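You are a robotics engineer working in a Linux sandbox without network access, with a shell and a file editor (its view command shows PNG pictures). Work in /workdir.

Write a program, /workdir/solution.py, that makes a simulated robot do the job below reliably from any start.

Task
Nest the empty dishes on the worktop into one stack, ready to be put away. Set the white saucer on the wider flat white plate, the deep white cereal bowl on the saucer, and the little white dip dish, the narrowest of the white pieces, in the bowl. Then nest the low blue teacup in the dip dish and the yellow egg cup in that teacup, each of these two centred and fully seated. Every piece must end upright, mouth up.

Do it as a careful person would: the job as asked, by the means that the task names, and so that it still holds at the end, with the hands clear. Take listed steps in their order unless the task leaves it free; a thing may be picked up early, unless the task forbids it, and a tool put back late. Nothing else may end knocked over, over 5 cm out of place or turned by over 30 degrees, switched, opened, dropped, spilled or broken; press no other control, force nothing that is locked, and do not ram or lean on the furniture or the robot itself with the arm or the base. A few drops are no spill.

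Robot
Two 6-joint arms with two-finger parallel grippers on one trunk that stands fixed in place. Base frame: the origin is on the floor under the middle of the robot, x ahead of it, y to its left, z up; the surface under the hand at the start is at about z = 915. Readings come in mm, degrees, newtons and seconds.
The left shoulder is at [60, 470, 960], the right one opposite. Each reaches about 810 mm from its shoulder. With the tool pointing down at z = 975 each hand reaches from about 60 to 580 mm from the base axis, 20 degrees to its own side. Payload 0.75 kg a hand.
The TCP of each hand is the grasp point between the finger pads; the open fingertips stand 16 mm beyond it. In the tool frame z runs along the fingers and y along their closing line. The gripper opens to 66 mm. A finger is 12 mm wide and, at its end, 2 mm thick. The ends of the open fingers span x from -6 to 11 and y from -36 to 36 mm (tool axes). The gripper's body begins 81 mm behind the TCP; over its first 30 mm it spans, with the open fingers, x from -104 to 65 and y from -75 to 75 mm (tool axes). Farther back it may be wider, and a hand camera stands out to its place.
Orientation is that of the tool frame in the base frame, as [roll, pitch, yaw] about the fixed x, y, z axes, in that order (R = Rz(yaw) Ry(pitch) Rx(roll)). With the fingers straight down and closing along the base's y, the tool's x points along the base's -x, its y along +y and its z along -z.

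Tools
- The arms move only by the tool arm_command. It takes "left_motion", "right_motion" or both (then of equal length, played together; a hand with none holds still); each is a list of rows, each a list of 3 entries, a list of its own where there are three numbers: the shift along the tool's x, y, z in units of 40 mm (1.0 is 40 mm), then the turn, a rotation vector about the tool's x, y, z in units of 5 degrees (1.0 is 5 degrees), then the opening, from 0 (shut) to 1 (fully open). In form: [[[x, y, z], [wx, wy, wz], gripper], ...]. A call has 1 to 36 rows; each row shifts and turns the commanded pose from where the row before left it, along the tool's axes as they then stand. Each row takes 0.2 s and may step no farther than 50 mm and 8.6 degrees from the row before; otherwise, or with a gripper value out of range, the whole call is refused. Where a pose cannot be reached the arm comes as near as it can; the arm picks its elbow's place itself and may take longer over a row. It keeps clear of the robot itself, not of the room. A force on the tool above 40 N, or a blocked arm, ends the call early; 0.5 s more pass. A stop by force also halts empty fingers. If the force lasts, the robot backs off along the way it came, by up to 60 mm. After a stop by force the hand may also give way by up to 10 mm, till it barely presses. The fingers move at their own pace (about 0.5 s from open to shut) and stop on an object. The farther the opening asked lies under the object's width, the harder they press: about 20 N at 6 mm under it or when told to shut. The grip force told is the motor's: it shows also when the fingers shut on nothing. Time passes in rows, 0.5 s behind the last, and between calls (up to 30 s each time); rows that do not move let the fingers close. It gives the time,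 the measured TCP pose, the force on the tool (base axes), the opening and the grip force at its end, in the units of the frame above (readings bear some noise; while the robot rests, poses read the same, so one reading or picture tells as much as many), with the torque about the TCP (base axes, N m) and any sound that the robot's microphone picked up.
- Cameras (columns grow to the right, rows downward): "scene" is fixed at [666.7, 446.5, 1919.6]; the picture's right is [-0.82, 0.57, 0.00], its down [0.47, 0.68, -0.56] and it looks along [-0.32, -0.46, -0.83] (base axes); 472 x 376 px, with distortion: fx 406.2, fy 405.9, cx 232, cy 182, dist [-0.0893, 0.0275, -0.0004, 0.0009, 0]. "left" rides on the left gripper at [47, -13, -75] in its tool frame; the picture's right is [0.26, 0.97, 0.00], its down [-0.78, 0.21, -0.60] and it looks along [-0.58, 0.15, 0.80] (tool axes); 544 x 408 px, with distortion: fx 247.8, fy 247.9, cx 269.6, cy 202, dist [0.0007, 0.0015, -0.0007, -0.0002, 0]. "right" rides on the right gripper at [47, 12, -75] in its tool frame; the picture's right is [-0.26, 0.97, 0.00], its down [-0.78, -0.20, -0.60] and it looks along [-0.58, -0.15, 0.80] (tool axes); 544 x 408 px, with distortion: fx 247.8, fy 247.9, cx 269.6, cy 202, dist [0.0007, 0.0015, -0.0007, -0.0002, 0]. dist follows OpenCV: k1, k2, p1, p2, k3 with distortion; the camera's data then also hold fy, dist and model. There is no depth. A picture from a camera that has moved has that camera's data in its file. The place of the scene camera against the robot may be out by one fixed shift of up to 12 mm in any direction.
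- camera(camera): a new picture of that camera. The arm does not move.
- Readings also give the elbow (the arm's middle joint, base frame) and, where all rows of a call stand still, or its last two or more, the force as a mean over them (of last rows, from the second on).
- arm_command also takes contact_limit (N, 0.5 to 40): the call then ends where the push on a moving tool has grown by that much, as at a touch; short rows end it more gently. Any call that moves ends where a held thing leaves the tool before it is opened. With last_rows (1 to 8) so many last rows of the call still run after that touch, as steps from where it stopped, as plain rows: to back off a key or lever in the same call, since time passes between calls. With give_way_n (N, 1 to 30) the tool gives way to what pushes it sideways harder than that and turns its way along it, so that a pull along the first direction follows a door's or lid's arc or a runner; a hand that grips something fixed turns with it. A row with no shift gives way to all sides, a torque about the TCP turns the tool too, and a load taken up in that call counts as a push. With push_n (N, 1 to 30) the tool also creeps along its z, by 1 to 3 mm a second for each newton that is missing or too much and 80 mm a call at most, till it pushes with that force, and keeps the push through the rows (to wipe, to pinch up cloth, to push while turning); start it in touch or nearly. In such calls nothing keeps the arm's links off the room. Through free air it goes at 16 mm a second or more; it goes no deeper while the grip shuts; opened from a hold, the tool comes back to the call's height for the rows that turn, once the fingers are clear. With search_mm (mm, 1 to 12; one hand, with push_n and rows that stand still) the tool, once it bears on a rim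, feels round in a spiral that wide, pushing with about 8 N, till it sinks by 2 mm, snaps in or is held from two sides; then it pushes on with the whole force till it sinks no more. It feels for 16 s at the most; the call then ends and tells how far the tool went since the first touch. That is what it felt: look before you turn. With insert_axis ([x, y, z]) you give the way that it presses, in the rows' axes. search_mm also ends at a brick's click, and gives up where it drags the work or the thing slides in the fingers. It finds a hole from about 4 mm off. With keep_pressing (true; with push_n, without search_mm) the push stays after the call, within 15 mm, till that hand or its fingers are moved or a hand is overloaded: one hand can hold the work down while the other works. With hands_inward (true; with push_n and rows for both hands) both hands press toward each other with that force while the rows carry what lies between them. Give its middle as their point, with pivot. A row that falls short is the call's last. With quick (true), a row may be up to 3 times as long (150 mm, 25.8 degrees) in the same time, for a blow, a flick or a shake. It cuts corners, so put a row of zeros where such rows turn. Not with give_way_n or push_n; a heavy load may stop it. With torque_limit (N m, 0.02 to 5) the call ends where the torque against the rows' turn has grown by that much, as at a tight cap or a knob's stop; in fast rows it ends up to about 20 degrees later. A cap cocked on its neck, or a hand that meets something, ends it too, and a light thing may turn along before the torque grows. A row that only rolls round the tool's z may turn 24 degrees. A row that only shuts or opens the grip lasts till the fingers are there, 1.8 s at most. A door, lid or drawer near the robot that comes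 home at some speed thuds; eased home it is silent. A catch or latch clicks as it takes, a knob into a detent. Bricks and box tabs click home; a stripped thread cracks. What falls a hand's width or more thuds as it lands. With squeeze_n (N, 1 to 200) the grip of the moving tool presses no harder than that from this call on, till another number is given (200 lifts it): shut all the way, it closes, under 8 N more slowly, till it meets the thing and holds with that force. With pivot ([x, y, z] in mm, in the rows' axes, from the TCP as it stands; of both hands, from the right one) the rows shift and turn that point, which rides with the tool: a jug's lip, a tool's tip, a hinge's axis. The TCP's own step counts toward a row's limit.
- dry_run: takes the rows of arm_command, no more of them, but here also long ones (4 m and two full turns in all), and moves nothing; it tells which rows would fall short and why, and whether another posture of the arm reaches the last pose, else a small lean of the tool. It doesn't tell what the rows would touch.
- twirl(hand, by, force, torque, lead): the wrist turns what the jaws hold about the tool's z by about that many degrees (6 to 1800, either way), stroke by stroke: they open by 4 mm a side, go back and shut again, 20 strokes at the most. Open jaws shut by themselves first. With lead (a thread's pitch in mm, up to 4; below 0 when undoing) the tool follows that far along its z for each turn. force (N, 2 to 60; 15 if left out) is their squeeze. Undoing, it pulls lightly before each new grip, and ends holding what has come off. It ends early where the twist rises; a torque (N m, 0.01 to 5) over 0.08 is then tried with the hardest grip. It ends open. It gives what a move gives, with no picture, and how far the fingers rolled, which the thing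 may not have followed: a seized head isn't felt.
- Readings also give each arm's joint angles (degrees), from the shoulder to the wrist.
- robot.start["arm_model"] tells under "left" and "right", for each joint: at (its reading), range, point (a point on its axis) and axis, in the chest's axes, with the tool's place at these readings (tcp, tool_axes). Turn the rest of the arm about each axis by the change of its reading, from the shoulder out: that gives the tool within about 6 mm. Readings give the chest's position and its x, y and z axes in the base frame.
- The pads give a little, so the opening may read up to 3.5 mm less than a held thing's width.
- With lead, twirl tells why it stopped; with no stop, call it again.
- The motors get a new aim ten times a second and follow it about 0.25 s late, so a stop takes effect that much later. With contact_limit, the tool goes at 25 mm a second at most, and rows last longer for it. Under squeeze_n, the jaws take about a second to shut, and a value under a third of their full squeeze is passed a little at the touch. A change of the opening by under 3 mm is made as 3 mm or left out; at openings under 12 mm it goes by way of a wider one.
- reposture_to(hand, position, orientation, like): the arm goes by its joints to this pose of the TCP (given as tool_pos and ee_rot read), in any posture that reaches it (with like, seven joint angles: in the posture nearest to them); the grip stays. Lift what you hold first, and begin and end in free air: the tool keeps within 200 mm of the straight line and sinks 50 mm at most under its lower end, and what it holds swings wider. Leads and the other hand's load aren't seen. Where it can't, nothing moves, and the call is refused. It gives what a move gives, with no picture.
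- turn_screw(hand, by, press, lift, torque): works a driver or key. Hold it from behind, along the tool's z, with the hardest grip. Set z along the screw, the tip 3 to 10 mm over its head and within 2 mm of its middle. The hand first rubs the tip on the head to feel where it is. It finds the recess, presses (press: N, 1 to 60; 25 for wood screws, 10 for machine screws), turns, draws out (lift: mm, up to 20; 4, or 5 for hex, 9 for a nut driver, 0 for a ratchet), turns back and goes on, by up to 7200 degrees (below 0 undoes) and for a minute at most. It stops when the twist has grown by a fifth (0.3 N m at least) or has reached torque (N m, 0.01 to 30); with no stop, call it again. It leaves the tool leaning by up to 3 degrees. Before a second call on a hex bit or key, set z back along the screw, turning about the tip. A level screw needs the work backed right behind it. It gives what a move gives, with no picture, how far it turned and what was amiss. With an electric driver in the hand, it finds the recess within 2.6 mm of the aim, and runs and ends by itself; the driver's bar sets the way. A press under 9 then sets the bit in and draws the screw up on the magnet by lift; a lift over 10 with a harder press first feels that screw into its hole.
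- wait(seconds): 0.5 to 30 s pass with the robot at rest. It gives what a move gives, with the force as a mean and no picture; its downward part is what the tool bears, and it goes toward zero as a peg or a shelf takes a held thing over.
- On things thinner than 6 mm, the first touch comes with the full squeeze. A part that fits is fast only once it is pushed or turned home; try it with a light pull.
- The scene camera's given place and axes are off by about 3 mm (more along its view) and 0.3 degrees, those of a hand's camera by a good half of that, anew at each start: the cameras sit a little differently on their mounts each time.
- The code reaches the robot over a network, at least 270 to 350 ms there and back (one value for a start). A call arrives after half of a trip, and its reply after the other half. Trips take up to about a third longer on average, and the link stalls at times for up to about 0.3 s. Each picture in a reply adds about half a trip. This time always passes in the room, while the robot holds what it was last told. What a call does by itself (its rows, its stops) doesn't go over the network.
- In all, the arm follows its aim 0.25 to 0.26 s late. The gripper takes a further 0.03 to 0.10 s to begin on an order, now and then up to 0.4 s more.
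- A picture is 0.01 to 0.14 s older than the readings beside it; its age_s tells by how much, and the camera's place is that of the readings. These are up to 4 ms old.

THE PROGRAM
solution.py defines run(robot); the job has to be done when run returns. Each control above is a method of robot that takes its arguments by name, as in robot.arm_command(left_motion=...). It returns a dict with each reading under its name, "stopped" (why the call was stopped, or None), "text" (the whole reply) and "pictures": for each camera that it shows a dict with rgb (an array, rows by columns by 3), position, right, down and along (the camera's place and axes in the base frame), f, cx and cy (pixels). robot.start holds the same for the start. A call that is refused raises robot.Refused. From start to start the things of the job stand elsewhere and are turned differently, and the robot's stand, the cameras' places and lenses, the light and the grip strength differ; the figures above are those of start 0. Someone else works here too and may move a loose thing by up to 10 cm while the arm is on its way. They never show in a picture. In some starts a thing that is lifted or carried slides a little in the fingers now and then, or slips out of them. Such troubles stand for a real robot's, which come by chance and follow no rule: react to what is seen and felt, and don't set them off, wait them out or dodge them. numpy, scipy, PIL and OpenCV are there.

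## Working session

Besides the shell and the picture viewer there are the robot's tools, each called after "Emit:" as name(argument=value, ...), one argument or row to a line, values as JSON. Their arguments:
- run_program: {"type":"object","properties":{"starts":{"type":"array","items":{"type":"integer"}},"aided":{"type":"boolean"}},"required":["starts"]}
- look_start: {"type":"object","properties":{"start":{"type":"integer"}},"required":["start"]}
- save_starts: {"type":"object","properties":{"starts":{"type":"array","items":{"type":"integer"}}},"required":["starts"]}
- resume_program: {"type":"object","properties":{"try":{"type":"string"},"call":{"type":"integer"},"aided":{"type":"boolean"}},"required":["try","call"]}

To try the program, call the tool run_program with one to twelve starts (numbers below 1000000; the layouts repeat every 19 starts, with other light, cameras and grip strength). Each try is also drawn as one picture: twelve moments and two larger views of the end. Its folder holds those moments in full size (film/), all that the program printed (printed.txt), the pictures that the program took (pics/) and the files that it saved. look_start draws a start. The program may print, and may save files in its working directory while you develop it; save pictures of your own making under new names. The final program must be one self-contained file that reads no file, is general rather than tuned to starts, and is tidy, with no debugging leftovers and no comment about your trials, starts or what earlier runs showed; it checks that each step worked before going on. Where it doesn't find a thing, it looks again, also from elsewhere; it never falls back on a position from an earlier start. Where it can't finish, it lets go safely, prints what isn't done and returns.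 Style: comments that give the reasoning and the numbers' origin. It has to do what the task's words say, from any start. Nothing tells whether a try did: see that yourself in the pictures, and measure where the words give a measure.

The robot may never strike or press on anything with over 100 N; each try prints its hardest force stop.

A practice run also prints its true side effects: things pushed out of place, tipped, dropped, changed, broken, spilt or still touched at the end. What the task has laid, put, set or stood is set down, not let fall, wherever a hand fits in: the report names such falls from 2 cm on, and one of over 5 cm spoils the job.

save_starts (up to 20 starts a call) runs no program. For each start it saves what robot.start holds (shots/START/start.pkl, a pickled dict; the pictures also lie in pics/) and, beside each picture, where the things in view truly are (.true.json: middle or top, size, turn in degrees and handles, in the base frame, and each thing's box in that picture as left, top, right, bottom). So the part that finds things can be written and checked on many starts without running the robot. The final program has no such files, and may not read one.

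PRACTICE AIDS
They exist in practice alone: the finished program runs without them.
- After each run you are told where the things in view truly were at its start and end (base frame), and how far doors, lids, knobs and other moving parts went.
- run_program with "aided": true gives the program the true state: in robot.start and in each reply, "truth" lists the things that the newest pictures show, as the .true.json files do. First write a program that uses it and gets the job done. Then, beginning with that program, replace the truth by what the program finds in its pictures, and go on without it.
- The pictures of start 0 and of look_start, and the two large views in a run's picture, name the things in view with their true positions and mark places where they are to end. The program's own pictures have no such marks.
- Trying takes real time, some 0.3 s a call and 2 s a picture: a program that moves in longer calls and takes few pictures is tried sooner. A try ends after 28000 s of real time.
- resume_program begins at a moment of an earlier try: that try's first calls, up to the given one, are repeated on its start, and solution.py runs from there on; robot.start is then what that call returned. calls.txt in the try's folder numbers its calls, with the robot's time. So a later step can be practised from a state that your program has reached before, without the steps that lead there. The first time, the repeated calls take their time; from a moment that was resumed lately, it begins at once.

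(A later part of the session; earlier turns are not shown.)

```bash
cd /workdir && wc -l src/*.py dev/*.py && cat src/a_model.py src/b_vision.py
```

```text
   234 src/a_model.py
   277 src/b_vision.py
   181 src/c_arm.py
   192 src/d_plan.py
   255 src/e_job.py
    64 dev/block_dev.py
    58 dev/block_exp1.py
    24 dev/block_finger.py
    44 dev/block_pinch.py
    47 dev/core.py
    59 dev/fit0.py
    17 dev/layout.py
    85 dev/lib.py
     8 dev/load.py
    14 dev/mont.py
    22 dev/rect.py
     8 dev/sheet.py
    10 dev/showlog.py
    20 dev/strips.py
    12 dev/tab.py
    37 dev/tcal.py
    13 dev/tfinger.py
    25 dev/thand.py
    22 dev/tplan.py
    27 dev/tscene.py
    32 dev/vis0.py
   216 dev/vision.py
    11 dev/zoom.py
  2014 total
"""Nest the dishes on the worktop into one stack.

Every dish is a body of revolution of known size, so its outline in a single
picture gives its place and tilt against that camera.  The scene camera gives
first guesses.  The picking hand's own camera guides the pinch, because the
hands truly lie some millimetres and degrees off their readings.  The other
hand then watches the stack and the carried dish together, so that the dish is
centred and levelled by what is seen, however it has come to sit in the grip.

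Units are mm and degrees; poses are 4 x 4 matrices in the base frame.
"""
from dataclasses import dataclass, field, replace
from itertools import product

import cv2
import numpy as np
from scipy.linalg import block_diag
from scipy.ndimage import gaussian_filter1d
from scipy.spatial.transform import Rotation

TABLE = 915.0  # the worktop's height, as given; each close look corrects the hand against it
X_AXIS, Y_AXIS, UP = np.eye(3)
FLAT = np.array([1.0, 1.0, 0.0])


class Setback(Exception):
    """A step has not worked; the job makes things safe and tries it again."""


class Lost(Exception):
    """The job cannot go on."""


# ---------------------------------------------------------------- geometry

def length(v):
    return np.linalg.norm(v, axis=-1)


def unit(v):
    return v / (length(v)[..., None] + 1e-12)


def turn(vector):
    """Rotation matrix of a rotation vector in degrees."""
    return cv2.Rodrigues(np.radians(np.asarray(vector, float)))[0]


def turn_vector(R):
    return np.degrees(Rotation.from_matrix(R).as_rotvec())


def swing(a, b):
    """Rotation vector that takes direction a to direction b by the shortest way."""
    normal = np.cross(a, b)
    return unit(normal) * np.degrees(np.arctan2(length(normal), a @ b))


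def wrap(angle):
    return (angle + 180) % 360 - 180


def heading(v):
    return np.degrees(np.arctan2(v[1], v[0]))


def frame(R, p):
    M = np.eye(4)
    M[:3, :3], M[:3, 3] = R, p
    return M


def inverse(M):
    return frame(M[:3, :3].T, -M[:3, :3].T @ M[:3, 3])


def apply(M, points):
    return points @ M[:3, :3].T + M[:3, 3]


def shifted(M, v):
    return frame(M[:3, :3], M[:3, 3] + v)


def turned_about(point, vector):
    R = turn(vector)
    return frame(R, point - R @ point)


def circle(radius, z, count=96):
    a = np.linspace(0, 2 * np.pi, count, endpoint=False)
    return np.c_[radius * np.cos(a), radius * np.sin(a), np.full(count, z)]


def grid(half_x, half_y, step, heights=(0,)):
    xs, ys = (np.arange(-int(h / step), int(h / step) + 1) * step for h in (half_x, half_y))
    return np.stack(np.meshgrid(xs, ys, heights), -1).reshape(-1, 3).astype(float)


# ---------------------------------------------------------------- the dishes

WHITE, BLUE, YELLOW = range(3)


@dataclass(frozen=True)
class Grip:
    """How a dish is held."""
    tips: tuple      # (radius, height) of the point between the fingertips, in the dish's cross-section
    lean: float      # of the fingers, outward from the vertical
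    slope: float     # of their way in and out, likewise
    pitch: tuple     # most turn about the closing line: within the stack, and on the bare worktop
    approach: float  # opening on the way in
    release: float   # opening that frees the dish within the stack
    sag: float = 0   # by which the dish hangs where the fingers cannot lie along its wall
    lift: float = 1  # of the fingertips when they let go, over their place on the standing dish


@dataclass(frozen=True, eq=False)
class Shape:
    """A dish's measures, read off side views against its overall size."""
    name: str
    colour: int
    wall: tuple        # outer (radius, height) points of the convex part, up to the rim
    floor: float       # height at which the next dish stands in it
    lip: float = 0     # the rim's thickness, where its inner edge shows
    ring: tuple = ()   # (radius, height) of one more circle that shows: floor ring or foot
    handle: float = 0  # how far a handle reaches from the axis
    grip: Grip = None

    @property
    def radius(self):
        return max(r for r, _ in self.wall)

    @property
    def height(self):
        return self.wall[-1][1]

    @property
    def extent(self):
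        return max(self.radius, self.handle)


# All but the egg cup are wider than the jaws' 66 mm, so their wall is pinched.  The fingers are
# wedges: their backs slope by 23 degrees, and that decides what room they need in the stack.
PLATE = Shape("plate", WHITE, ((60, 0), (85, 10), (100, 18.5), (99, 20)), floor=6)
# The saucer's wall rises at only 28 degrees.  The fingers come 40 degrees over the worktop, so that
# the lower one fits between saucer and plate; the saucer hangs, and the plate levels it again.
SAUCER = Shape("saucer", WHITE, ((34, 0), (45, 4), (62, 11.5), (75, 18.5), (74, 20)), floor=6, ring=(30, 6),
               grip=Grip((61.5, 17.2), 50, 66, (0, 0), 28, 18, sag=17, lift=0))
BOWL = Shape("bowl", WHITE, ((34, 0), (38, 8), (53, 20), (65, 35), (71.4, 51), (74.8, 66.5), (74, 68)),
             floor=8, lip=3.5, ring=(33, 8), grip=Grip((69, 46), 17, 14, (36, 48), 34, 32))
# The bowl leaves no room for leaning fingers, so the dip dish hangs from steep ones.  It is let go
# when the far edge of its foot stands, which leaves the pinched side 9 mm to tip down.
DIP_DISH = Shape("dip dish", WHITE, ((24, 0), (33, 8), (40, 18), (42.5, 28.7), (41.5, 30)), floor=8, lip=3,
                 grip=Grip((38.5, 17), 5, 3, (24, 48), 28, 16, sag=8, lift=9))
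TEACUP = Shape("teacup", BLUE, ((22, 0), (24, 5), (32, 18), (38.7, 29), (41, 40), (43, 61), (42, 62)),
               floor=7, lip=2.5, handle=69, grip=Grip((40.3, 45), 8, 5, (36, 48), 30, 24))
# The egg cup is held across its bowl, near the rim, which comes to stand 7 mm over the teacup's.
EGG_CUP = Shape("egg cup", YELLOW, ((11, 27), (18, 31), (22.5, 37), (24, 45), (25, 61), (24, 62)),
                floor=32, lip=2.5, ring=(22, 3), grip=Grip((0, 46), 0, 0, (36, 66), 66, 56))
ORDER = (PLATE, SAUCER, BOWL, DIP_DISH, TEACUP, EGG_CUP)

# A doubt is the covariance of the rim's middle in x, y, z and the tilt about x and y.
ON_TABLE = np.diag([0.1, 0.1, 0.1, 0.1, 0.1]) ** 2
IN_STACK = np.diag([1.0, 1, 0.4, 0.3, 0.3]) ** 2
ASKEW = np.diag([5.0, 5, 3, 6, 6]) ** 2
TIPS = np.array([0, 0, 16.0])  # the fingertips in the tool frame


@dataclass(frozen=True, eq=False)
class Dish:
    shape: Shape
    foot: np.ndarray
    axis: np.ndarray = field(default_factory=lambda: UP)
    doubt: np.ndarray = field(default_factory=lambda: ON_TABLE)
    match: float = 0  # share of the visible edges that the last picture bore out
    seen: float = 0   # share of the edges that were visible in it

    @property
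    def pose(self):
        x = unit(np.cross(Y_AXIS, self.axis))
        return frame(np.c_[x, np.cross(self.axis, x), self.axis], self.foot)

    @property
    def top(self):
        return self.foot + self.axis * self.shape.height

    @property
    def tilt(self):
        return length(swing(self.axis, UP))

    @property
    def score(self):
        return self.match * np.sqrt(self.seen)

    @property
    def lowest(self):
        """Height of the lowest point, which for a tilted dish is under its foot's middle."""
        rings = self.shape.wall + ((self.shape.ring,) if self.shape.ring else ())
        sine = length(self.axis[:2])
        return self.foot[2] + min(min(z * self.axis[2] - r * sine for r, z in rings), 0)

    def moved(self, M):
        return replace(self, foot=apply(M, self.foot), axis=M[:3, :3] @ self.axis)

    def stepped(self, shift, tilt=(0, 0)):
        axis = turn([*tilt, 0]) @ self.axis
        return replace(self, axis=axis, foot=self.top + shift - axis * self.shape.height)

    def pinch(self, bearing, pitch, side):
        """Tool pose that holds the dish at this bearing of its rim, and the fingers' way out of it."""
        grip, section = self.shape.grip, self.pose[:3, :3] @ turn(UP * bearing)
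        outward, _, along_wall = (section @ turn(Y_AXIS * grip.lean)).T
        y, z = side * outward, -along_wall
        R = np.c_[np.cross(y, z), y, z] @ turn(Y_AXIS * pitch)
        # Pitched fingers turn about the TCP, which keeps what touches the wall evenly about the bearing.
        place = self.foot + section @ [grip.tips[0], 0, grip.tips[1]] + along_wall * (R @ TIPS @ z)
        return frame(R, place), section @ turn(Y_AXIS * grip.slope) @ UP

    def gripped(self, tool):
        """The dish with the doubt of one that is pinched: it slides and swivels about the fingertips."""
        slides, swivels = tool[:3, :3] * [2, 1.5, 2], tool[:3, :3] * [3, 3, 2]
        moves = np.block([[slides, np.cross(np.radians(swivels.T), self.top - apply(tool, TIPS)).T],
                          [np.zeros((2, 3)), swivels[:2]]])
        return replace(self, doubt=moves @ moves.T + ON_TABLE)

    def skin(self):
        """Points of the outer surface as spheres of no size, for clearance tests."""
        shape = self.shape
        rings = [(shape.wall[0][0], 0), *shape.wall[1:], (shape.extent, 0.4 * shape.height if shape.handle else shape.height)]
        points = apply(self.pose, np.vstack([circle(r, z, 12) for r, z in rings]))
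        return np.c_[points, np.zeros(len(points))]


# ---------------------------------------------------------------- seeing

BINS = 16  # edge directions told apart in the coarse search


class View:
    """One picture, made ready for finding dishes in it."""

    def __init__(self, picture, scale=1.0):
        self.picture, self.scale, self.focal = picture, scale, picture["f"] * scale
        axes = np.array([picture["right"], picture["down"], picture["along"]]).T
        self.pose = frame(axes, picture["position"])
        rgb = cv2.resize(picture["rgb"].astype(np.float32), None, fx=scale, fy=scale, interpolation=cv2.INTER_AREA)
        grey = rgb.mean(2)
        self.rows, self.columns = grey.shape
        # The pale worktop fills much of each picture: it sets exposure and white balance.
        level = np.percentile(grey, 80)
        white = np.median(rgb[(grey > 0.8 * min(level, 240)) & (grey < 250)], axis=0)
        rgb *= white.mean() / white
        blue = (rgb[..., 2] - rgb[..., :2].mean(2)) / level
        # Each channel is scaled so that a slope of 1 per pixel is an edge just over the grain.
        self.channels = [(c / grain).astype(np.float32) for c, grain in
                         ((grey / level, 0.008), (np.maximum(blue, 0), 0.02), (np.maximum(-blue, 0), 0.03))]
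        # The robot is dark and colourless; nothing is known of what lies behind it.
        dark = (cv2.GaussianBlur(grey, (0, 0), 1.2) < 0.45 * level) & (abs(cv2.GaussianBlur(blue, (0, 0), 1.5)) < 0.05)
        dark = cv2.morphologyEx(dark.astype(np.uint8), cv2.MORPH_OPEN, np.ones((5, 5), np.uint8))
        self.blind = cv2.dilate(dark, np.ones((7, 7), np.uint8)).astype(bool)
        self.blind[:3] = self.blind[-3:] = self.blind[:, :3] = self.blind[:, -3:] = True
        self.maps = {}

    @property
    def eye(self):
        return self.pose[:3, 3]

    def project(self, points):
        local = (points - self.eye) @ self.pose[:3, :3]
        depth = np.maximum(local[..., 2], 1.0)
        x, y = local[..., 0] / depth, local[..., 1] / depth
        k1, k2, p1, p2, k3 = self.picture["dist"]
        r2 = np.minimum(x * x + y * y, 2.5)  # the polynomial holds only as far as the corners
        k = 1 + r2 * (k1 + r2 * (k2 + r2 * k3))
        u = self.picture["f"] * (x * k + 2 * p1 * x * y + p2 * (r2 + 2 * x * x)) + self.picture["cx"]
        v = self.picture["fy"] * (y * k + p1 * (r2 + 2 * y * y) + 2 * p2 * x * y) + self.picture["cy"]
        return np.clip((np.stack([u, v], -1) + 0.5) * self.scale - 0.5, -3000, 3000)

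    def index(self, pixels):
        whole = np.rint(pixels).astype(int)
        return np.clip(whole[..., 1], 0, self.rows - 1), np.clip(whole[..., 0], 0, self.columns - 1)

    def shows(self, point, border=0):
        u, v = self.project(point)
        return -border < u < self.columns + border and -border < v < self.rows + border

    def edge_maps(self, channel):
        """For each direction, how far each pixel is more of a falling edge than its surroundings."""
        if channel not in self.maps:
            image = self.channels[channel]
            # Taking off the broad blur leaves sharp edges and drops soft shadows.
            gy, gx = np.gradient(cv2.GaussianBlur(image, (0, 0), 1) - cv2.GaussianBlur(image, (0, 0), 4))
            maps = []
            for c, s, _ in circle(1, 0, BINS).astype(np.float32):
                edge = np.tanh(np.maximum(-(gx * c + gy * s) - abs(gy * c - gx * s), 0))
                edge = cv2.GaussianBlur(edge, (0, 0), 1.2)
                maps.append((edge - cv2.blur(edge, (21, 21))) * ~self.blind)
            self.maps[channel] = np.array(maps)
        return self.maps[channel]

    def outline(self, dish):
        """The points of the dish that make its silhouette."""
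        points = apply(dish.pose, np.vstack([circle(r, z) for r, z in dish.shape.wall]))
        rays = points - self.eye
        ahead = unit(rays.mean(0))
        across = unit(np.cross(ahead, self.pose[:3, 1]))
        flat = np.c_[rays @ across, rays @ np.cross(ahead, across)] / np.maximum(rays @ ahead, 1)[:, None]
        return points[cv2.convexHull(flat.astype(np.float32), returnPoints=False).ravel()]

    def behind(self, points, dish):
        """Which points fall on the dish's silhouette, or within 3 pixels of it."""
        hull = self.project(self.outline(dish)).astype(np.float32)
        return np.array([cv2.pointPolygonTest(hull, p, True) > -3 for p in self.project(points).tolist()], bool)

    def under_rim(self, points, dish):
        """Which points in the dish are hidden by its near wall."""
        local, eye = apply(inverse(dish.pose), points), apply(inverse(dish.pose), self.eye)
        rise = dish.shape.height - local[:, 2]
        at_rim = local + (eye - local) * (rise / np.maximum(eye[2] - local[:, 2], 1e-3))[:, None]
        return (rise > 0) & (length(at_rim[:, :2]) > dish.shape.radius - 6)

    def trace(self, loop, spacing):
        """Points spaced evenly in the picture along a closed curve, and its outward normals there."""
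        loop = np.vstack([loop, loop[:1]])
        pixels = self.project(loop)
        inside = np.clip(pixels, -60, [self.columns + 60, self.rows + 60])
        arc = np.r_[0, np.cumsum(length(np.diff(inside, axis=0)) + 1e-6)]
        marks = np.linspace(0, arc[-1], max(int(arc[-1] / spacing), 16), endpoint=False)
        before, points, after = (np.stack([np.interp((marks + d) % arc[-1], arc, c) for c in loop.T], 1)
                                 for d in (-1.5, 0, 1.5))
        along = unit(self.project(after) - self.project(before))
        sense = np.sign(np.sum(pixels[:-1, 0] * pixels[1:, 1] - pixels[:-1, 1] * pixels[1:, 0]))
        return points, sense * np.c_[along[:, 1], -along[:, 0]]

    def edges(self, dish, company, spacing=3):
        """The edges that the dish should show: points, normals, weights and channels.

        The two weights are for a channel that falls along the normal and for one that
        rises.  A lip catches more light than what lies on either side of it, as a rule.
        """
        shape, to_dish = dish.shape, inverse(dish.pose)
        eye = apply(to_dish, self.eye)
        from_above = eye[2] > shape.height + 8
        parts = []

        def near(points):
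            return unit(apply(to_dish, points)[:, :2]) @ eye[:2] > 0.6 * shape.radius

        def add(points, normals, keep, weights, channel):
            count = len(points[keep])
            parts.append((points[keep], normals[keep], np.tile(weights, (count, 1)), np.full(count, channel)))

        points, normals = self.trace(self.outline(dish), spacing)
        if shape.colour == WHITE:
            add(points, normals, slice(None), (1, 0.6), WHITE)
        else:  # the cups are pale inside, and their far lip is too thin to show colour
            lip = (apply(to_dish, points)[:, 2] > shape.height - 1.5) & from_above
            add(points, normals, ~lip, (1, 0), shape.colour)
            add(points, normals, lip, (0.3, 0.6), WHITE)
        if shape.lip and from_above:
            inner = apply(dish.pose, circle(shape.radius - shape.lip, shape.height - 0.5))
            points, normals = self.trace(inner, spacing)
            add(points, -normals, near(points), (1, 0), shape.colour)
            if shape.colour == WHITE:
                add(points, -normals, ~near(points), (0.6, 0), WHITE)
        if shape.ring:
            points, normals = self.trace(apply(dish.pose, circle(*shape.ring)), spacing)
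            if shape.colour == WHITE:
                add(points, normals, ~self.under_rim(points, dish), (0.5, 0.3), WHITE)
            else:
                add(points, normals, near(points) & ~self.behind(points, dish), (1, 0), shape.colour)
        points, normals, weights, channels = (np.concatenate(p) for p in zip(*parts))
        keep = np.ones(len(points), bool)
        for other in company:
            if other.shape is not shape and length((other.foot - dish.foot)[:2]) < other.shape.radius + shape.radius:
                keep &= ~(self.behind if other.foot[2] > dish.foot[2] else self.under_rim)(points, other)
        return points[keep], normals[keep], weights[keep], channels[keep]

    def scan(self, dishes, shifts, company):
        """Mean edge evidence for the dishes, moved together by each of these small shifts."""
        evidence, total = np.zeros(len(shifts)), 1e-9
        size = max(np.ptp(self.project(self.outline(d)), axis=0).max() for d in dishes)
        for dish in dishes:
            points, normals, weights, channels = self.edges(dish, company, np.clip(size / 14, 3, 15))
            way = np.rint(np.arctan2(normals[:, 1], normals[:, 0]) / (2 * np.pi) * BINS).astype(int)
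            rows, columns = self.index(self.project(points + shifts[:, None]))
            for channel in set(channels):
                m, maps = channels == channel, self.edge_maps(channel)
                falling, rising = (maps[(way[m] + k) % BINS, rows[:, m], columns[:, m]] for k in (0, BINS // 2))
                evidence += np.maximum(falling * weights[m, 0], rising * weights[m, 1]).sum(1)
            total += weights.max(1).sum()
        return evidence / total

    def search(self, dishes, half_x, half_y, heights=(0,), company=(), count=4):
        """The likeliest shifts of a group of dishes, best first."""
        middle = dishes[0].top
        distance = length(middle - self.eye)
        pixel = distance / self.focal
        # An outline keeps its form over a patch of about a tenth of its distance.
        step = 1.7 * pixel
        patch = grid(*[min(0.06 * distance, half_x)] * 2, step, heights)
        pitch = np.ptp(patch[:, 0]) + step
        shifts, evidence = [np.zeros((1, 3))], [np.zeros(1)]
        for cell in grid(half_x + 0.4 * pitch, half_y + 0.4 * pitch, pitch):
            if self.shows(middle + cell, border=dishes[0].shape.radius / pixel):
                there = [d.stepped(cell) for d in dishes]
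                shifts.append(cell + patch)
                evidence.append(self.scan(there, patch, [*there, *company]))
        shifts, evidence, best = np.vstack(shifts), np.concatenate(evidence), []
        for _ in range(count):
            best.append(shifts[evidence.argmax()])
            evidence[length(shifts - best[-1]) < 7 * pixel] = -1
        return best

    def measure(self, dish, company, reach):
        """Find the true edge within `reach` pixels of each expected one.

        Returns the points, normals, offsets and strengths, and the dish with its match.
        """
        points, normals, weights, channels = self.edges(dish, company)
        pixels, expected = self.project(points), weights.max(1).sum()
        free = ~self.blind[self.index(pixels)]
        points, normals, weights, channels, pixels = (a[free] for a in (points, normals, weights, channels, pixels))
        if not len(points):
            return points, normals, np.zeros(0), np.zeros(0), replace(dish, match=0, seen=0)
        steps = np.arange(-int(2 * reach) - 12, int(2 * reach) + 13) / 2
        lines = pixels[:, None] + steps[:, None] * normals[:, None]
        along = np.c_[-normals[:, 1], normals[:, 0]][:, None]
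        profiles = np.zeros(lines.shape[:2])
        for channel, k in product(set(channels), range(-2, 3)):  # a mean along the edge quiets the grain
            m = channels == channel
            profiles[m] += cv2.remap(self.channels[channel], (lines + k * along)[m].astype(np.float32), None,
                                     cv2.INTER_LINEAR, borderMode=cv2.BORDER_REPLICATE) / 5
        sharp, broad = (gaussian_filter1d(profiles, s, axis=1, order=1) for s in (1.6, 8))
        fall = (2 * (broad - sharp) * ~self.blind[self.index(lines)])[:, 11:-11]
        left, size, right = abs(fall[:, :-2]), abs(fall[:, 1:-1]), abs(fall[:, 2:])
        steps = steps[12:-12]
        strength = ((size >= left) & (size > right)) * np.tanh(0.6 * size ** 2)
        strength *= np.where(fall[:, 1:-1] > 0, weights[:, :1], weights[:, 1:])
        best = np.arange(len(points)), (strength * np.exp(-(steps / reach) ** 2)).argmax(1)
        # The top of a parabola through the peak gives the fraction of a step.
        fraction = (right - left)[best] / np.maximum((2 * size - left - right)[best], 1e-9)
        offsets, strength = steps[best[1]] + 0.25 * np.clip(fraction, -1, 1), strength[best]
        visible = weights.max(1).sum()
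        match = (strength * np.exp(-(offsets / 1.2) ** 2)).sum() / max(visible, 10)
        return points, normals, offsets, strength, replace(dish, match=match, seen=visible / expected)

    def fit(self, dishes, slack, pivot, shift=(0, 0, 0), held=(), widest=5):
        """Fit camera and dishes to the edges by robust least squares; returns the camera's pose and the dishes.

        The worktop is the datum.  So the camera, and what is held with it, may rise and tilt about
        the pivot by about its `slack` (mm, degrees), while the standing dishes slide on the top
        together, beginning at `shift`.  Besides, each dish may move within its own doubt.
        """
        given, standing = self.pose, len(dishes)
        dishes = [d.stepped(FLAT * shift) for d in dishes] + list(held)
        prior = np.linalg.inv(block_diag(np.diag([*slack, slack[1], 30.0, 30.0]) ** 2, *(d.doubt for d in dishes)))
        x = np.zeros(len(prior))
        x[0] = -shift[2]

        def state():
            ride = shifted(turned_about(pivot, [*x[1:3], 0]), UP * x[0])
            self.pose = ride @ given
            own = [d.stepped(step[:3], step[3:]) for d, step in zip(dishes, x[5:].reshape(-1, 5))]
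            return [d.stepped([*x[3:5], 0]) for d in own[:standing]] + [d.moved(ride) for d in own[standing:]]

        for reach in (*np.geomspace(widest, 2, int(widest / 2) + 3), 2, 2):
            now, rows, rated = state(), [], []
            for i, dish in enumerate(now):
                points, normals, offsets, strength, dish = self.measure(dish, now, reach)
                pixels = self.project(points)
                by_shift = np.stack([((self.project(points + 0.1 * e) - pixels) * normals).sum(1) / 0.1
                                     for e in np.eye(3)], 1)
                by_tilt = [np.radians(np.cross(points - about, by_shift))[:, :2] for about in (pivot, dish.top)]
                J = np.zeros((len(points), len(x)))
                J[:, :5] = np.c_[-by_shift[:, 2], -by_tilt[0], by_shift[:, :2]] * (i < standing)
                J[:, 5 + 5 * i:10 + 5 * i] = np.c_[by_shift, by_tilt[1]]
                rows.append((J, offsets, strength))
                rated.append(dish)
            J, offsets, strength = (np.concatenate(r) for r in zip(*rows))
            step = np.zeros(len(x))
            for _ in range(4):
                # Neighbouring points err together, so each counts as less sure than it is.
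                w = strength / (1 + ((offsets - J @ step) / (0.3 * reach)) ** 2) / (0.8 * reach) ** 2
                step = np.linalg.solve(J.T @ (J * w[:, None]) + prior, J.T @ (w * offsets) - prior @ x)
            x += step
        final, found = state(), self.pose
        self.pose = given
        return found, [replace(d, match=r.match, seen=r.seen) for d, r in zip(final, rated)]

    def bare(self, spot, radius):
        """Whether a round patch of the worktop shows with nothing on it: no edge, and no colour."""
        if "plain" not in self.maps:
            sharp = [cv2.GaussianBlur(c, (0, 0), 1.2) - cv2.GaussianBlur(c, (0, 0), 3) for c in self.channels]
            self.maps["plain"] = (np.abs(sharp).max(0) < 2) & (np.max(self.channels[1:], axis=0) < 4) & ~self.blind
        patch = grid(radius, radius, 4)
        return self.maps["plain"][self.index(self.project(spot + patch[length(patch) < radius]))].mean() > 0.99

    def handle_bearing(self, cup):
        """Where the cup's handle points: the bearing whose loop is blue, or else hidden behind the cup."""
        loop = np.array([[50, 0, 54], [58, 0, 54], [64, 0, 48], [65.5, 0, 40], [61, 0, 30], [52, 0, 23], [44, 0, 19]])
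        bearings, scores = np.arange(0, 360, 5), []
        for bearing in bearings:
            points = apply(cup.pose, loop @ turn(UP * bearing).T)
            at = self.index(self.project(points))
            blue = np.clip(self.channels[BLUE][at] / 4, 0, 1)
            scores.append(np.where(self.behind(points, cup) | self.blind[at], 0.4, blue).mean())
        return bearings[gaussian_filter1d(scores, 1.5, mode="wrap").argmax()]
```

```bash
cd /workdir && cat src/c_arm.py src/d_plan.py
```

```text
# ---------------------------------------------------------------- the arms

UPPER_ARM, FOREARM, HAND = 305.9, 300.0, 200.0  # between the axes in arm_model
CRANK = 11.31    # the upper arm leans this far forward when the shoulder reads zero
LONGEST = 602.0  # from shoulder to wrist, with the elbow still bent by 13 degrees
FULL_OPENING = 66.0
FLANGE = np.array([[0, 0, 1], [0, 1, 0], [-1, 0, 0.0]])  # tool axes when all wrist joints read zero
DOWNWARD = np.diag([-1.0, 1, -1])                        # tool axes with the fingers straight down
# Joint ranges that are planned with: inside the true ones, so that there is room to correct, and
# away from the stretched elbow (11 degrees) and the straight wrist, where the arm loses a freedom.
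LOWEST = np.array([-140, -90, 37, -140, 16, -160])
HIGHEST = np.array([140, 62, 168, 140, 121, 160])
# Spheres (x, y, z, radius) in the tool frame, from the given spans: rail, camera, its bracket, wrist.
BODY = np.array([(0, y, -96, 17) for y in (-60, -30, 0, 30, 60)]
                + [(48, 0, -85, 18), (-45, 0, -115, 25), (-78, 0, -112, 28), (0, 0, -135, 35), (0, 0, -195, 42)], float)
# A finger, as measured in the other hand's pictures; y counts from its inner face.
FINGER = np.array([(0, 1, 13, 3), (0, 4, 0, 7), (7, 9, -20, 9), (-7, 9, -20, 9), (13, 13, -45, 13), (-13, 13, -45, 13)], float)


def straight(a, b, step, twist):
    """Poses from a (left out) to b, no more than `step` mm and `twist` degrees apart."""
    vector, way = turn_vector(b[:3, :3] @ a[:3, :3].T), b[:3, 3] - a[:3, 3]
    count = int(np.ceil(max(length(way) / step, length(vector) / twist, 1)))
    return [frame(turn(vector * s) @ a[:3, :3], a[:3, 3] + way * s) for s in np.arange(1, count + 1) / count]


def strain(q):
    """How awkward a posture is: zero when it is easy, more than 50 outside the planned ranges."""
    if q is None:
        return np.inf
    margins = np.minimum(q - LOWEST, HIGHEST - q) / [20, 15, 20, 40, 20, 30]
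    return (np.maximum(1 - margins, 0) ** 2).sum() + 50 * (margins < 0).sum()


class Arm:
    """One arm.  Its methods deal in true poses, as far as the hand's camera has shown them."""

    def __init__(self, robot, side):
        self.robot, self.side, self.reply = robot, side, robot.start
        self.shoulder = np.add(robot.start["chest position"], robot.start["arm_model"][side]["point"][1])
        self.rest = frame(DOWNWARD, self.shoulder + [190, 0, 215])  # folded up, high over the top's edge
        self.command = self.reading  # what the next row starts from
        self.error = np.eye(4)       # the true tool pose against the reading, as last seen
        self.mount = inverse(self.reading) @ View(robot.start["pictures"][side]).pose
        self.opening = FULL_OPENING
        self.load = None             # the held dish, in the tool frame

    @property
    def reading(self):
        R = Rotation.from_euler("xyz", self.reply[self.side + "_ee_rot"], degrees=True).as_matrix()
        return frame(R, self.reply[self.side + "_tool_pos"])

    @property
    def pose(self):
        return self.reading @ self.error

    @property
    def aim(self):
        return self.command @ self.error

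    @property
    def posture(self):
        """The joint angles, all counted right-handed; the left arm reads three of them mirrored."""
        sign = -1 if self.side == "left" else 1
        return np.delete(self.reply[self.side + "_joint angles"], 2) * [sign, 1, 1, sign, 1, sign]

    def chain(self, q):
        """The elbow's place and the tool's pose in a posture."""
        R = turn(UP * q[0])
        elbow = self.shoulder + R @ turn(Y_AXIS * (q[1] + CRANK)) @ UP * UPPER_ARM
        R = R @ turn(Y_AXIS * (q[1] + q[2] - 90))
        wrist = elbow + R @ X_AXIS * FOREARM
        R = R @ turn(X_AXIS * q[3]) @ turn(Y_AXIS * q[4]) @ turn(X_AXIS * q[5]) @ FLANGE
        return elbow, frame(R, wrist + R[:, 2] * HAND) @ self.error

    def to_wrist(self, pose):
        return apply(pose @ inverse(self.error), -HAND * UP) - self.shoulder

    def joints(self, pose):
        """The elbow-up posture that puts the tool at this pose, or None."""
        way = self.to_wrist(pose)
        span = length(way)
        if not 60 < span < UPPER_ARM + FOREARM:
            return None
        at_shoulder, at_elbow = np.degrees(np.arccos([
            (UPPER_ARM ** 2 + span ** 2 - FOREARM ** 2) / (2 * UPPER_ARM * span),
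            (UPPER_ARM ** 2 + FOREARM ** 2 - span ** 2) / (2 * UPPER_ARM * FOREARM)]))
        yaw = heading(way)
        shoulder = 90 - np.degrees(np.arcsin(way[2] / span)) - at_shoulder - CRANK
        elbow = 180 - at_elbow + CRANK
        forearm = turn(UP * yaw) @ turn(Y_AXIS * (shoulder + elbow - 90))
        W = forearm.T @ pose[:3, :3] @ self.error[:3, :3].T @ FLANGE.T
        wrist = np.arctan2(W[1, 0], -W[2, 0]), np.arccos(np.clip(W[0, 0], -1, 1)), np.arctan2(W[0, 1], W[0, 2])
        return np.r_[yaw, shoulder, elbow, np.degrees(wrist)]

    def within_reach(self, pose):
        """The pose, drawn toward the shoulder if the elbow would have to stretch."""
        way = self.to_wrist(pose)
        excess = length(way[:2]) - np.sqrt(max(LONGEST ** 2 - way[2] ** 2, 0))
        return shifted(pose, -unit(way * FLAT) * max(excess, 0))

    def spheres(self, pose, opening=FULL_OPENING):
        """Fingers, gripper and forearm at this pose, as spheres (x, y, z, radius)."""
        finger = FINGER + [0, opening / 2, 0, 0]
        spheres = np.vstack([finger, finger * [1, -1, 1, 1], BODY])
        spheres[:, :3] = apply(pose, spheres[:, :3])
        return spheres

    def bent_way(self, pose):
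        """Poses from the present one to this one, evenly spaced in the joints."""
        now, then = self.posture, self.joints(self.within_reach(pose))
        return [self.chain(q)[1] for q in np.linspace(now, then, int(abs(then - now).max() / 4) + 2)]

    def level_way(self, pose):
        """The straight way to this pose that keeps a load level, turning it the easier way round."""
        start, ways = self.pose, []
        yaw = heading(pose[:3, :3] @ start[:3, :3].T @ X_AXIS)
        tilt = turn_vector(turn(UP * -yaw) @ pose[:3, :3] @ start[:3, :3].T)
        shift = pose[:3, 3] - start[:3, 3]
        for angle in (yaw, yaw - np.copysign(360, yaw)):
            shares = np.linspace(0, 1, int(max(length(shift) / 20, abs(angle) / 6)) + 2)
            ways.append([frame(turn(UP * angle * s) @ turn(tilt * s) @ start[:3, :3], start[:3, 3] + shift * s)
                         for s in shares])
        return min(ways, key=lambda way: max(strain(self.joints(self.within_reach(p))) for p in way))

    def follow(self, poses):
        """Command these poses, a row or more to each."""
        steps = [self.command]
        for pose in poses:
            steps += straight(steps[-1], self.within_reach(pose) @ inverse(self.error), 45, 8)
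        for first in range(0, len(steps) - 1, 36):
            rows = []
            for step in steps[first + 1:first + 37]:
                change, self.command = inverse(self.command) @ step, step
                rows.append([(change[:3, 3] / 40).tolist(), (turn_vector(change[:3, :3]) / 5).tolist(),
                             self.opening / FULL_OPENING])
            self.reply = self.robot.arm_command(**{self.side + "_motion": rows})
            if self.reply["stopped"]:
                self.command = self.reading  # a stop resets the commanded pose
                raise Setback(self.reply["stopped"])

    def open_to(self, opening, steps=1):
        for between in np.linspace(self.opening, opening, steps + 1)[1:]:
            self.opening = float(between)
            self.follow([self.aim])

    def led(self, pose):
        """The command that should bring the tool to this pose, if it goes on trailing as it does now.

        The lead is bounded, so a hand that is held up presses only lightly.
        """
        lead = np.clip(self.aim[:3, 3] - self.pose[:3, 3], [-12, -12, -12], [12, 12, 30])
        lean = np.clip(turn_vector(self.aim[:3, :3] @ self.pose[:3, :3].T), -4, 4)
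        return frame(turn(lean) @ pose[:3, :3], pose[:3, 3] + lead)

    def glide(self, poses):
        """Pass through these poses; with a load, pause now and then to make up for the sag."""
        count = 10 if self.load else 36
        for first in range(0, len(poses), count):
            self.follow([self.led(pose) for pose in poses[first:first + count]])

    def reach(self, pose, within=1.0, tries=5, step=8):
        """Go straight to a pose, adding again and again what the soft joints leave of the way."""
        for _ in range(tries):
            rest = inverse(self.pose) @ pose
            if length(rest[:3, 3]) < within and length(turn_vector(rest[:3, :3])) < within:
                break
            self.follow(straight(self.aim, self.led(pose), step, 3))
        return pose[:3, 3] - self.pose[:3, 3]

    def picture(self, scale=1.0):
        """A new picture, placed where the camera is believed to be."""
        view = View(self.robot.camera(camera=self.side)["pictures"][self.side], scale)
        view.pose = self.pose @ self.mount
        return view

    def correct(self, view, camera_pose):
        view.pose = camera_pose
        self.error = inverse(self.reading) @ camera_pose @ inverse(self.mount)


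# ---------------------------------------------------------------- planning

HEADROOM = 30              # kept on every way: the joints sag by up to 2 cm, the readings err by 1 cm
STANDOFF = 45              # the last look at a dish is taken from this far out along the fingers' way
CLUTTER_TOP = TABLE + 285  # over the tallest things at the back, kettle and bottles
MIDDLE, HALF_DEPTH, HALF_WIDTH = np.array([520, 80, TABLE]), 340, 780  # the part of the top within reach


@dataclass(frozen=True)
class Hold:
    """A way for an arm to hold a dish; being round, the dish offers it at any bearing."""
    arm: Arm
    pitch: float
    side: int


class Worktop:
    """What is known to stand where, and the room that this leaves."""

    def __init__(self, arms):
        self.arms = arms
        self.loose = {}   # the dishes that stand alone, by shape
        self.stack = []   # plate first
        self.places = []  # each dish that a hand has seen, wherever it stood
        self.handle = 0   # the bearing of the teacup's handle

    @property
    def seat(self):
        """Where the next dish's foot is to stand."""
        return self.stack[-1].foot + UP * self.stack[-1].shape.floor

    def group(self, shape):
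        """The dish as last seen, after those that it stands on or in."""
        if shape is PLATE:
            return self.stack or [Dish(PLATE, MIDDLE)]
        dish = self.loose.get(shape, Dish(shape, MIDDLE))
        return [*self.stack, dish] if dish.foot[2] > TABLE + 2 else [dish]

    def record(self, group, sure=True):
        """Note where a group of dishes has been seen."""
        self.places += group[:1] * sure
        if group[0].shape is PLATE:
            count = max(len(self.stack), 1)
            self.stack, group = group[:count], group[count:]
        self.loose.update({dish.shape: dish for dish in group})

    def has_room_for(self, group):
        """Whether no other dish is known to stand there, which would then be what was seen."""
        dish, shapes = group[0], [d.shape for d in group]
        return all(length((other.foot - dish.foot)[:2]) > 0.6 * (other.shape.radius + dish.shape.radius)
                   for other in (*self.stack, *self.loose.values()) if other.shape not in shapes)

    def gap(self, spheres, ignored=()):
        """The spheres' least distance from the arms' bases and the dishes, all taken as upright cylinders."""
        cylinders = [(d.top, d.shape.extent) for d in (*self.stack, *self.loose.values()) if d.shape not in ignored]
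        cylinders += [(arm.shoulder + UP * 60, 90) for arm in self.arms]
        tops, radii = (np.array(c) for c in zip(*cylinders))
        out = length(spheres[:, None, :2] - tops[:, :2]) - radii
        over = spheres[:, None, 2] - tops[:, 2]
        return (np.where((out > 0) & (over > 0), np.hypot(out, over), np.maximum(out, over)) - spheres[:, 3:]).min()

    @staticmethod
    def height(spheres):
        return (spheres[:, 2] - spheres[:, 3]).min() - TABLE

    def overhang(self, spheres):
        """How far the spheres reach back among the tub, rack and other things that are not modelled.

        Sure to be free is only the front of the top and a wedge that opens from each dish toward the robot.
        """
        x, y, z, radius = spheres.T
        free = np.full(len(x), 380.0)
        for dish in self.places:
            aside = np.maximum(abs(y - dish.foot[1]) - max(dish.shape.radius, 45), 0)
            free = np.maximum(free, dish.foot[0] + max(dish.shape.radius + 12, 55) - 1.5 * aside)
        return np.where(z - radius < CLUTTER_TOP, x + radius - free, -100).max()

    def crowding(self, spheres, ignored=()):
        """The cost of the hand's being near dishes, the clutter or, with its body, the worktop."""
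        lacks = HEADROOM - self.gap(spheres, ignored), self.overhang(spheres) + 10, 1.5 * (HEADROOM - self.height(spheres[-len(BODY):]))
        return sum((max(lack, 0) / 12) ** 2 for lack in lacks)

    def best_bearing(self, hold, dish, bearings, ignored, hover):
        """The easiest of these bearings for having the fingers on the dish and for coming and going: cost, bearing."""
        best = np.inf, None
        for bearing in bearings:
            pose, way_out = dish.pinch(bearing, hold.pitch, hold.side)
            poses = pose, shifted(pose, way_out * STANDOFF), shifted(pose, UP * hover)
            postures = [hold.arm.joints(p) for p in poses]
            cost = max(map(strain, postures))
            if cost < min(best[0], 50):
                # Short reaches sag least, and a wrist near its middle is ready for the next turn.
                cost += (length(hold.arm.to_wrist(pose)) / 700) ** 4 + (postures[0][5] / 200) ** 2
                cost += max(self.crowding(hold.arm.spheres(p, dish.shape.grip.approach), ignored) for p in poses[:2])
                if cost < best[0]:
                    best = cost, bearing
        return best

    def to_pick(self, hold, dish):
        """Cost and bearing for taking a dish; the fingers keep 50 degrees away from a handle."""
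        bearings = [b for b in range(0, 360, 15) if not dish.shape.handle or abs(wrap(b - self.handle)) >= 50]
        return self.best_bearing(hold, dish, bearings, [d.shape for d in self.group(dish.shape)], HEADROOM)

    def to_put(self, hold, shape, spot=None):
        """Cost and bearing for standing a dish on the stack, or else on a bare spot."""
        if spot is not None:
            return self.best_bearing(hold, Dish(shape, spot), range(0, 360, 15), [shape], HEADROOM)
        if abs(hold.pitch) > shape.grip.pitch[0]:
            return np.inf, None
        hover = max(d.top[2] for d in self.stack) + HEADROOM - self.seat[2]
        return self.best_bearing(hold, Dish(shape, self.seat), range(0, 360, 15),
                                 [shape, *(d.shape for d in self.stack)], hover)

    def plan(self, dish, spot=None):
        """The easiest hold that takes the dish to the stack or a spot: cost, hold and the bearing to take it at."""
        best = np.inf, None, None
        most = dish.shape.grip.pitch[spot is not None]
        pitches = sorted({0, most, -most, *range(12, most, 12), *range(-12, -most, -12)}, key=abs)
        for pitch, arm, side in product(pitches, self.arms, (1, -1)):
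            hold, cost, bearing = Hold(arm, pitch, side), (pitch / 36) ** 2, None
            # The camera is off the fingers' plane, and sees more from the dish's inner side.
            if side * arm.mount[1, 3] > 0:
                cost += dish.shape.grip.lean / 30
            if cost < best[0]:
                extra, bearing = self.to_pick(hold, dish)
                cost += extra
            if cost < best[0]:
                cost += self.to_put(hold, dish.shape, spot)[0]
            if cost < best[0]:
                best = cost, hold, bearing
        return best

    def relay(self, dish, view):
        """For a dish that no one hold brings to the stack: a bare spot on the way, and hold and bearing to get there."""
        def stretch(ends, limit):
            return min(sum(max((length(end - arm.shoulder) - 420) / (limit - 420), 0) ** 3 for end in ends)
                       for arm in self.arms)

        options = []
        for spot in MIDDLE + grid(220, 600, 30):
            skin = Dish(dish.shape, spot).skin()
            if self.gap(skin, [dish.shape]) > HEADROOM and self.overhang(skin) < 0 and view.bare(spot, dish.shape.extent + 25):
                # A first rating by distance alone: a slanting hand reaches about 740 mm, a steep one 620.
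                options.append((stretch((dish.foot, spot), 740) + stretch((spot, self.seat), 620)
                                + length(spot - dish.foot) / 2000, spot))
        plans = []
        for _, spot in sorted(options, key=lambda option: option[0])[:6]:
            cost, hold, bearing = self.plan(dish, spot)
            plans.append((cost + self.plan(Dish(dish.shape, spot))[0], spot, hold, bearing))
        if not any(np.isfinite(plan[0]) for plan in plans):
            raise Lost(f"no arm can bring the {dish.shape.name} to the stack")
        return min(plans, key=lambda plan: plan[0])[1:]

    def vantage(self, arm, target, distance, swing_round=0):
        """Cost and pose for having the target in the free part of the hand's picture from about this far."""
        best = np.inf, None
        ray = arm.mount[:3, :3] @ unit(np.array([0.02, -0.08, 1]))  # between the open fingers, tool frame
        outward = heading(target - arm.shoulder) + swing_round
        for yaw, pitch, stretch in product((0, -30, 30, -60, 60), (-15, 0, 15, 30), (1, 1.25, 1.5, 1.8)):
            R = turn(UP * (outward + yaw)) @ turn(Y_AXIS * -pitch) @ DOWNWARD
            pose = frame(R, target - R @ (arm.mount[:3, 3] + ray * distance * stretch))
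            spheres = arm.spheres(pose)
            cost = strain(arm.joints(pose)) + (yaw / 60) ** 2 + (pitch / 30) ** 2 + 4 * (stretch - 1)
            cost += self.crowding(spheres) + (max(90 - self.height(spheres), 0) / 12) ** 2
            if cost < best[0]:
                best = cost, pose
        return best

    def clear_way(self, arm, poses):
        """These poses, drawn back from the clutter and then raised over the dishes just as far as needed."""
        def body(pose):
            spheres = arm.spheres(pose, arm.opening)
            return np.vstack([spheres, arm.load.moved(pose).skin()]) if arm.load else spheres

        def rise(pose):
            for height in range(0, 150, 6):
                spheres = body(arm.within_reach(shifted(pose, UP * height)))
                if min(self.gap(spheres), self.height(spheres)) >= HEADROOM - 3:
                    break
            return height

        def ramped(needs):
            # Each need holds for 2 cm to either side and then eases off at 45 degrees.
            return (np.array(needs) - np.maximum(abs(marks[:, None] - marks) - 20, 0)).max(1).clip(0)

        marks = np.r_[0, np.cumsum([length(body(a)[:, :3] - body(b)[:, :3]).mean() for a, b in zip(poses, poses[1:])])]
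        pulls = ramped([self.overhang(body(pose)) for pose in poses])
        pulls = np.minimum(pulls, 1.5 * np.minimum(marks, marks[-1] - marks))
        poses = [shifted(pose, X_AXIS * -pull) for pose, pull in zip(poses, pulls)]
        return [shifted(pose, UP * height) for pose, height in zip(poses, ramped([rise(pose) for pose in poses]))]
```

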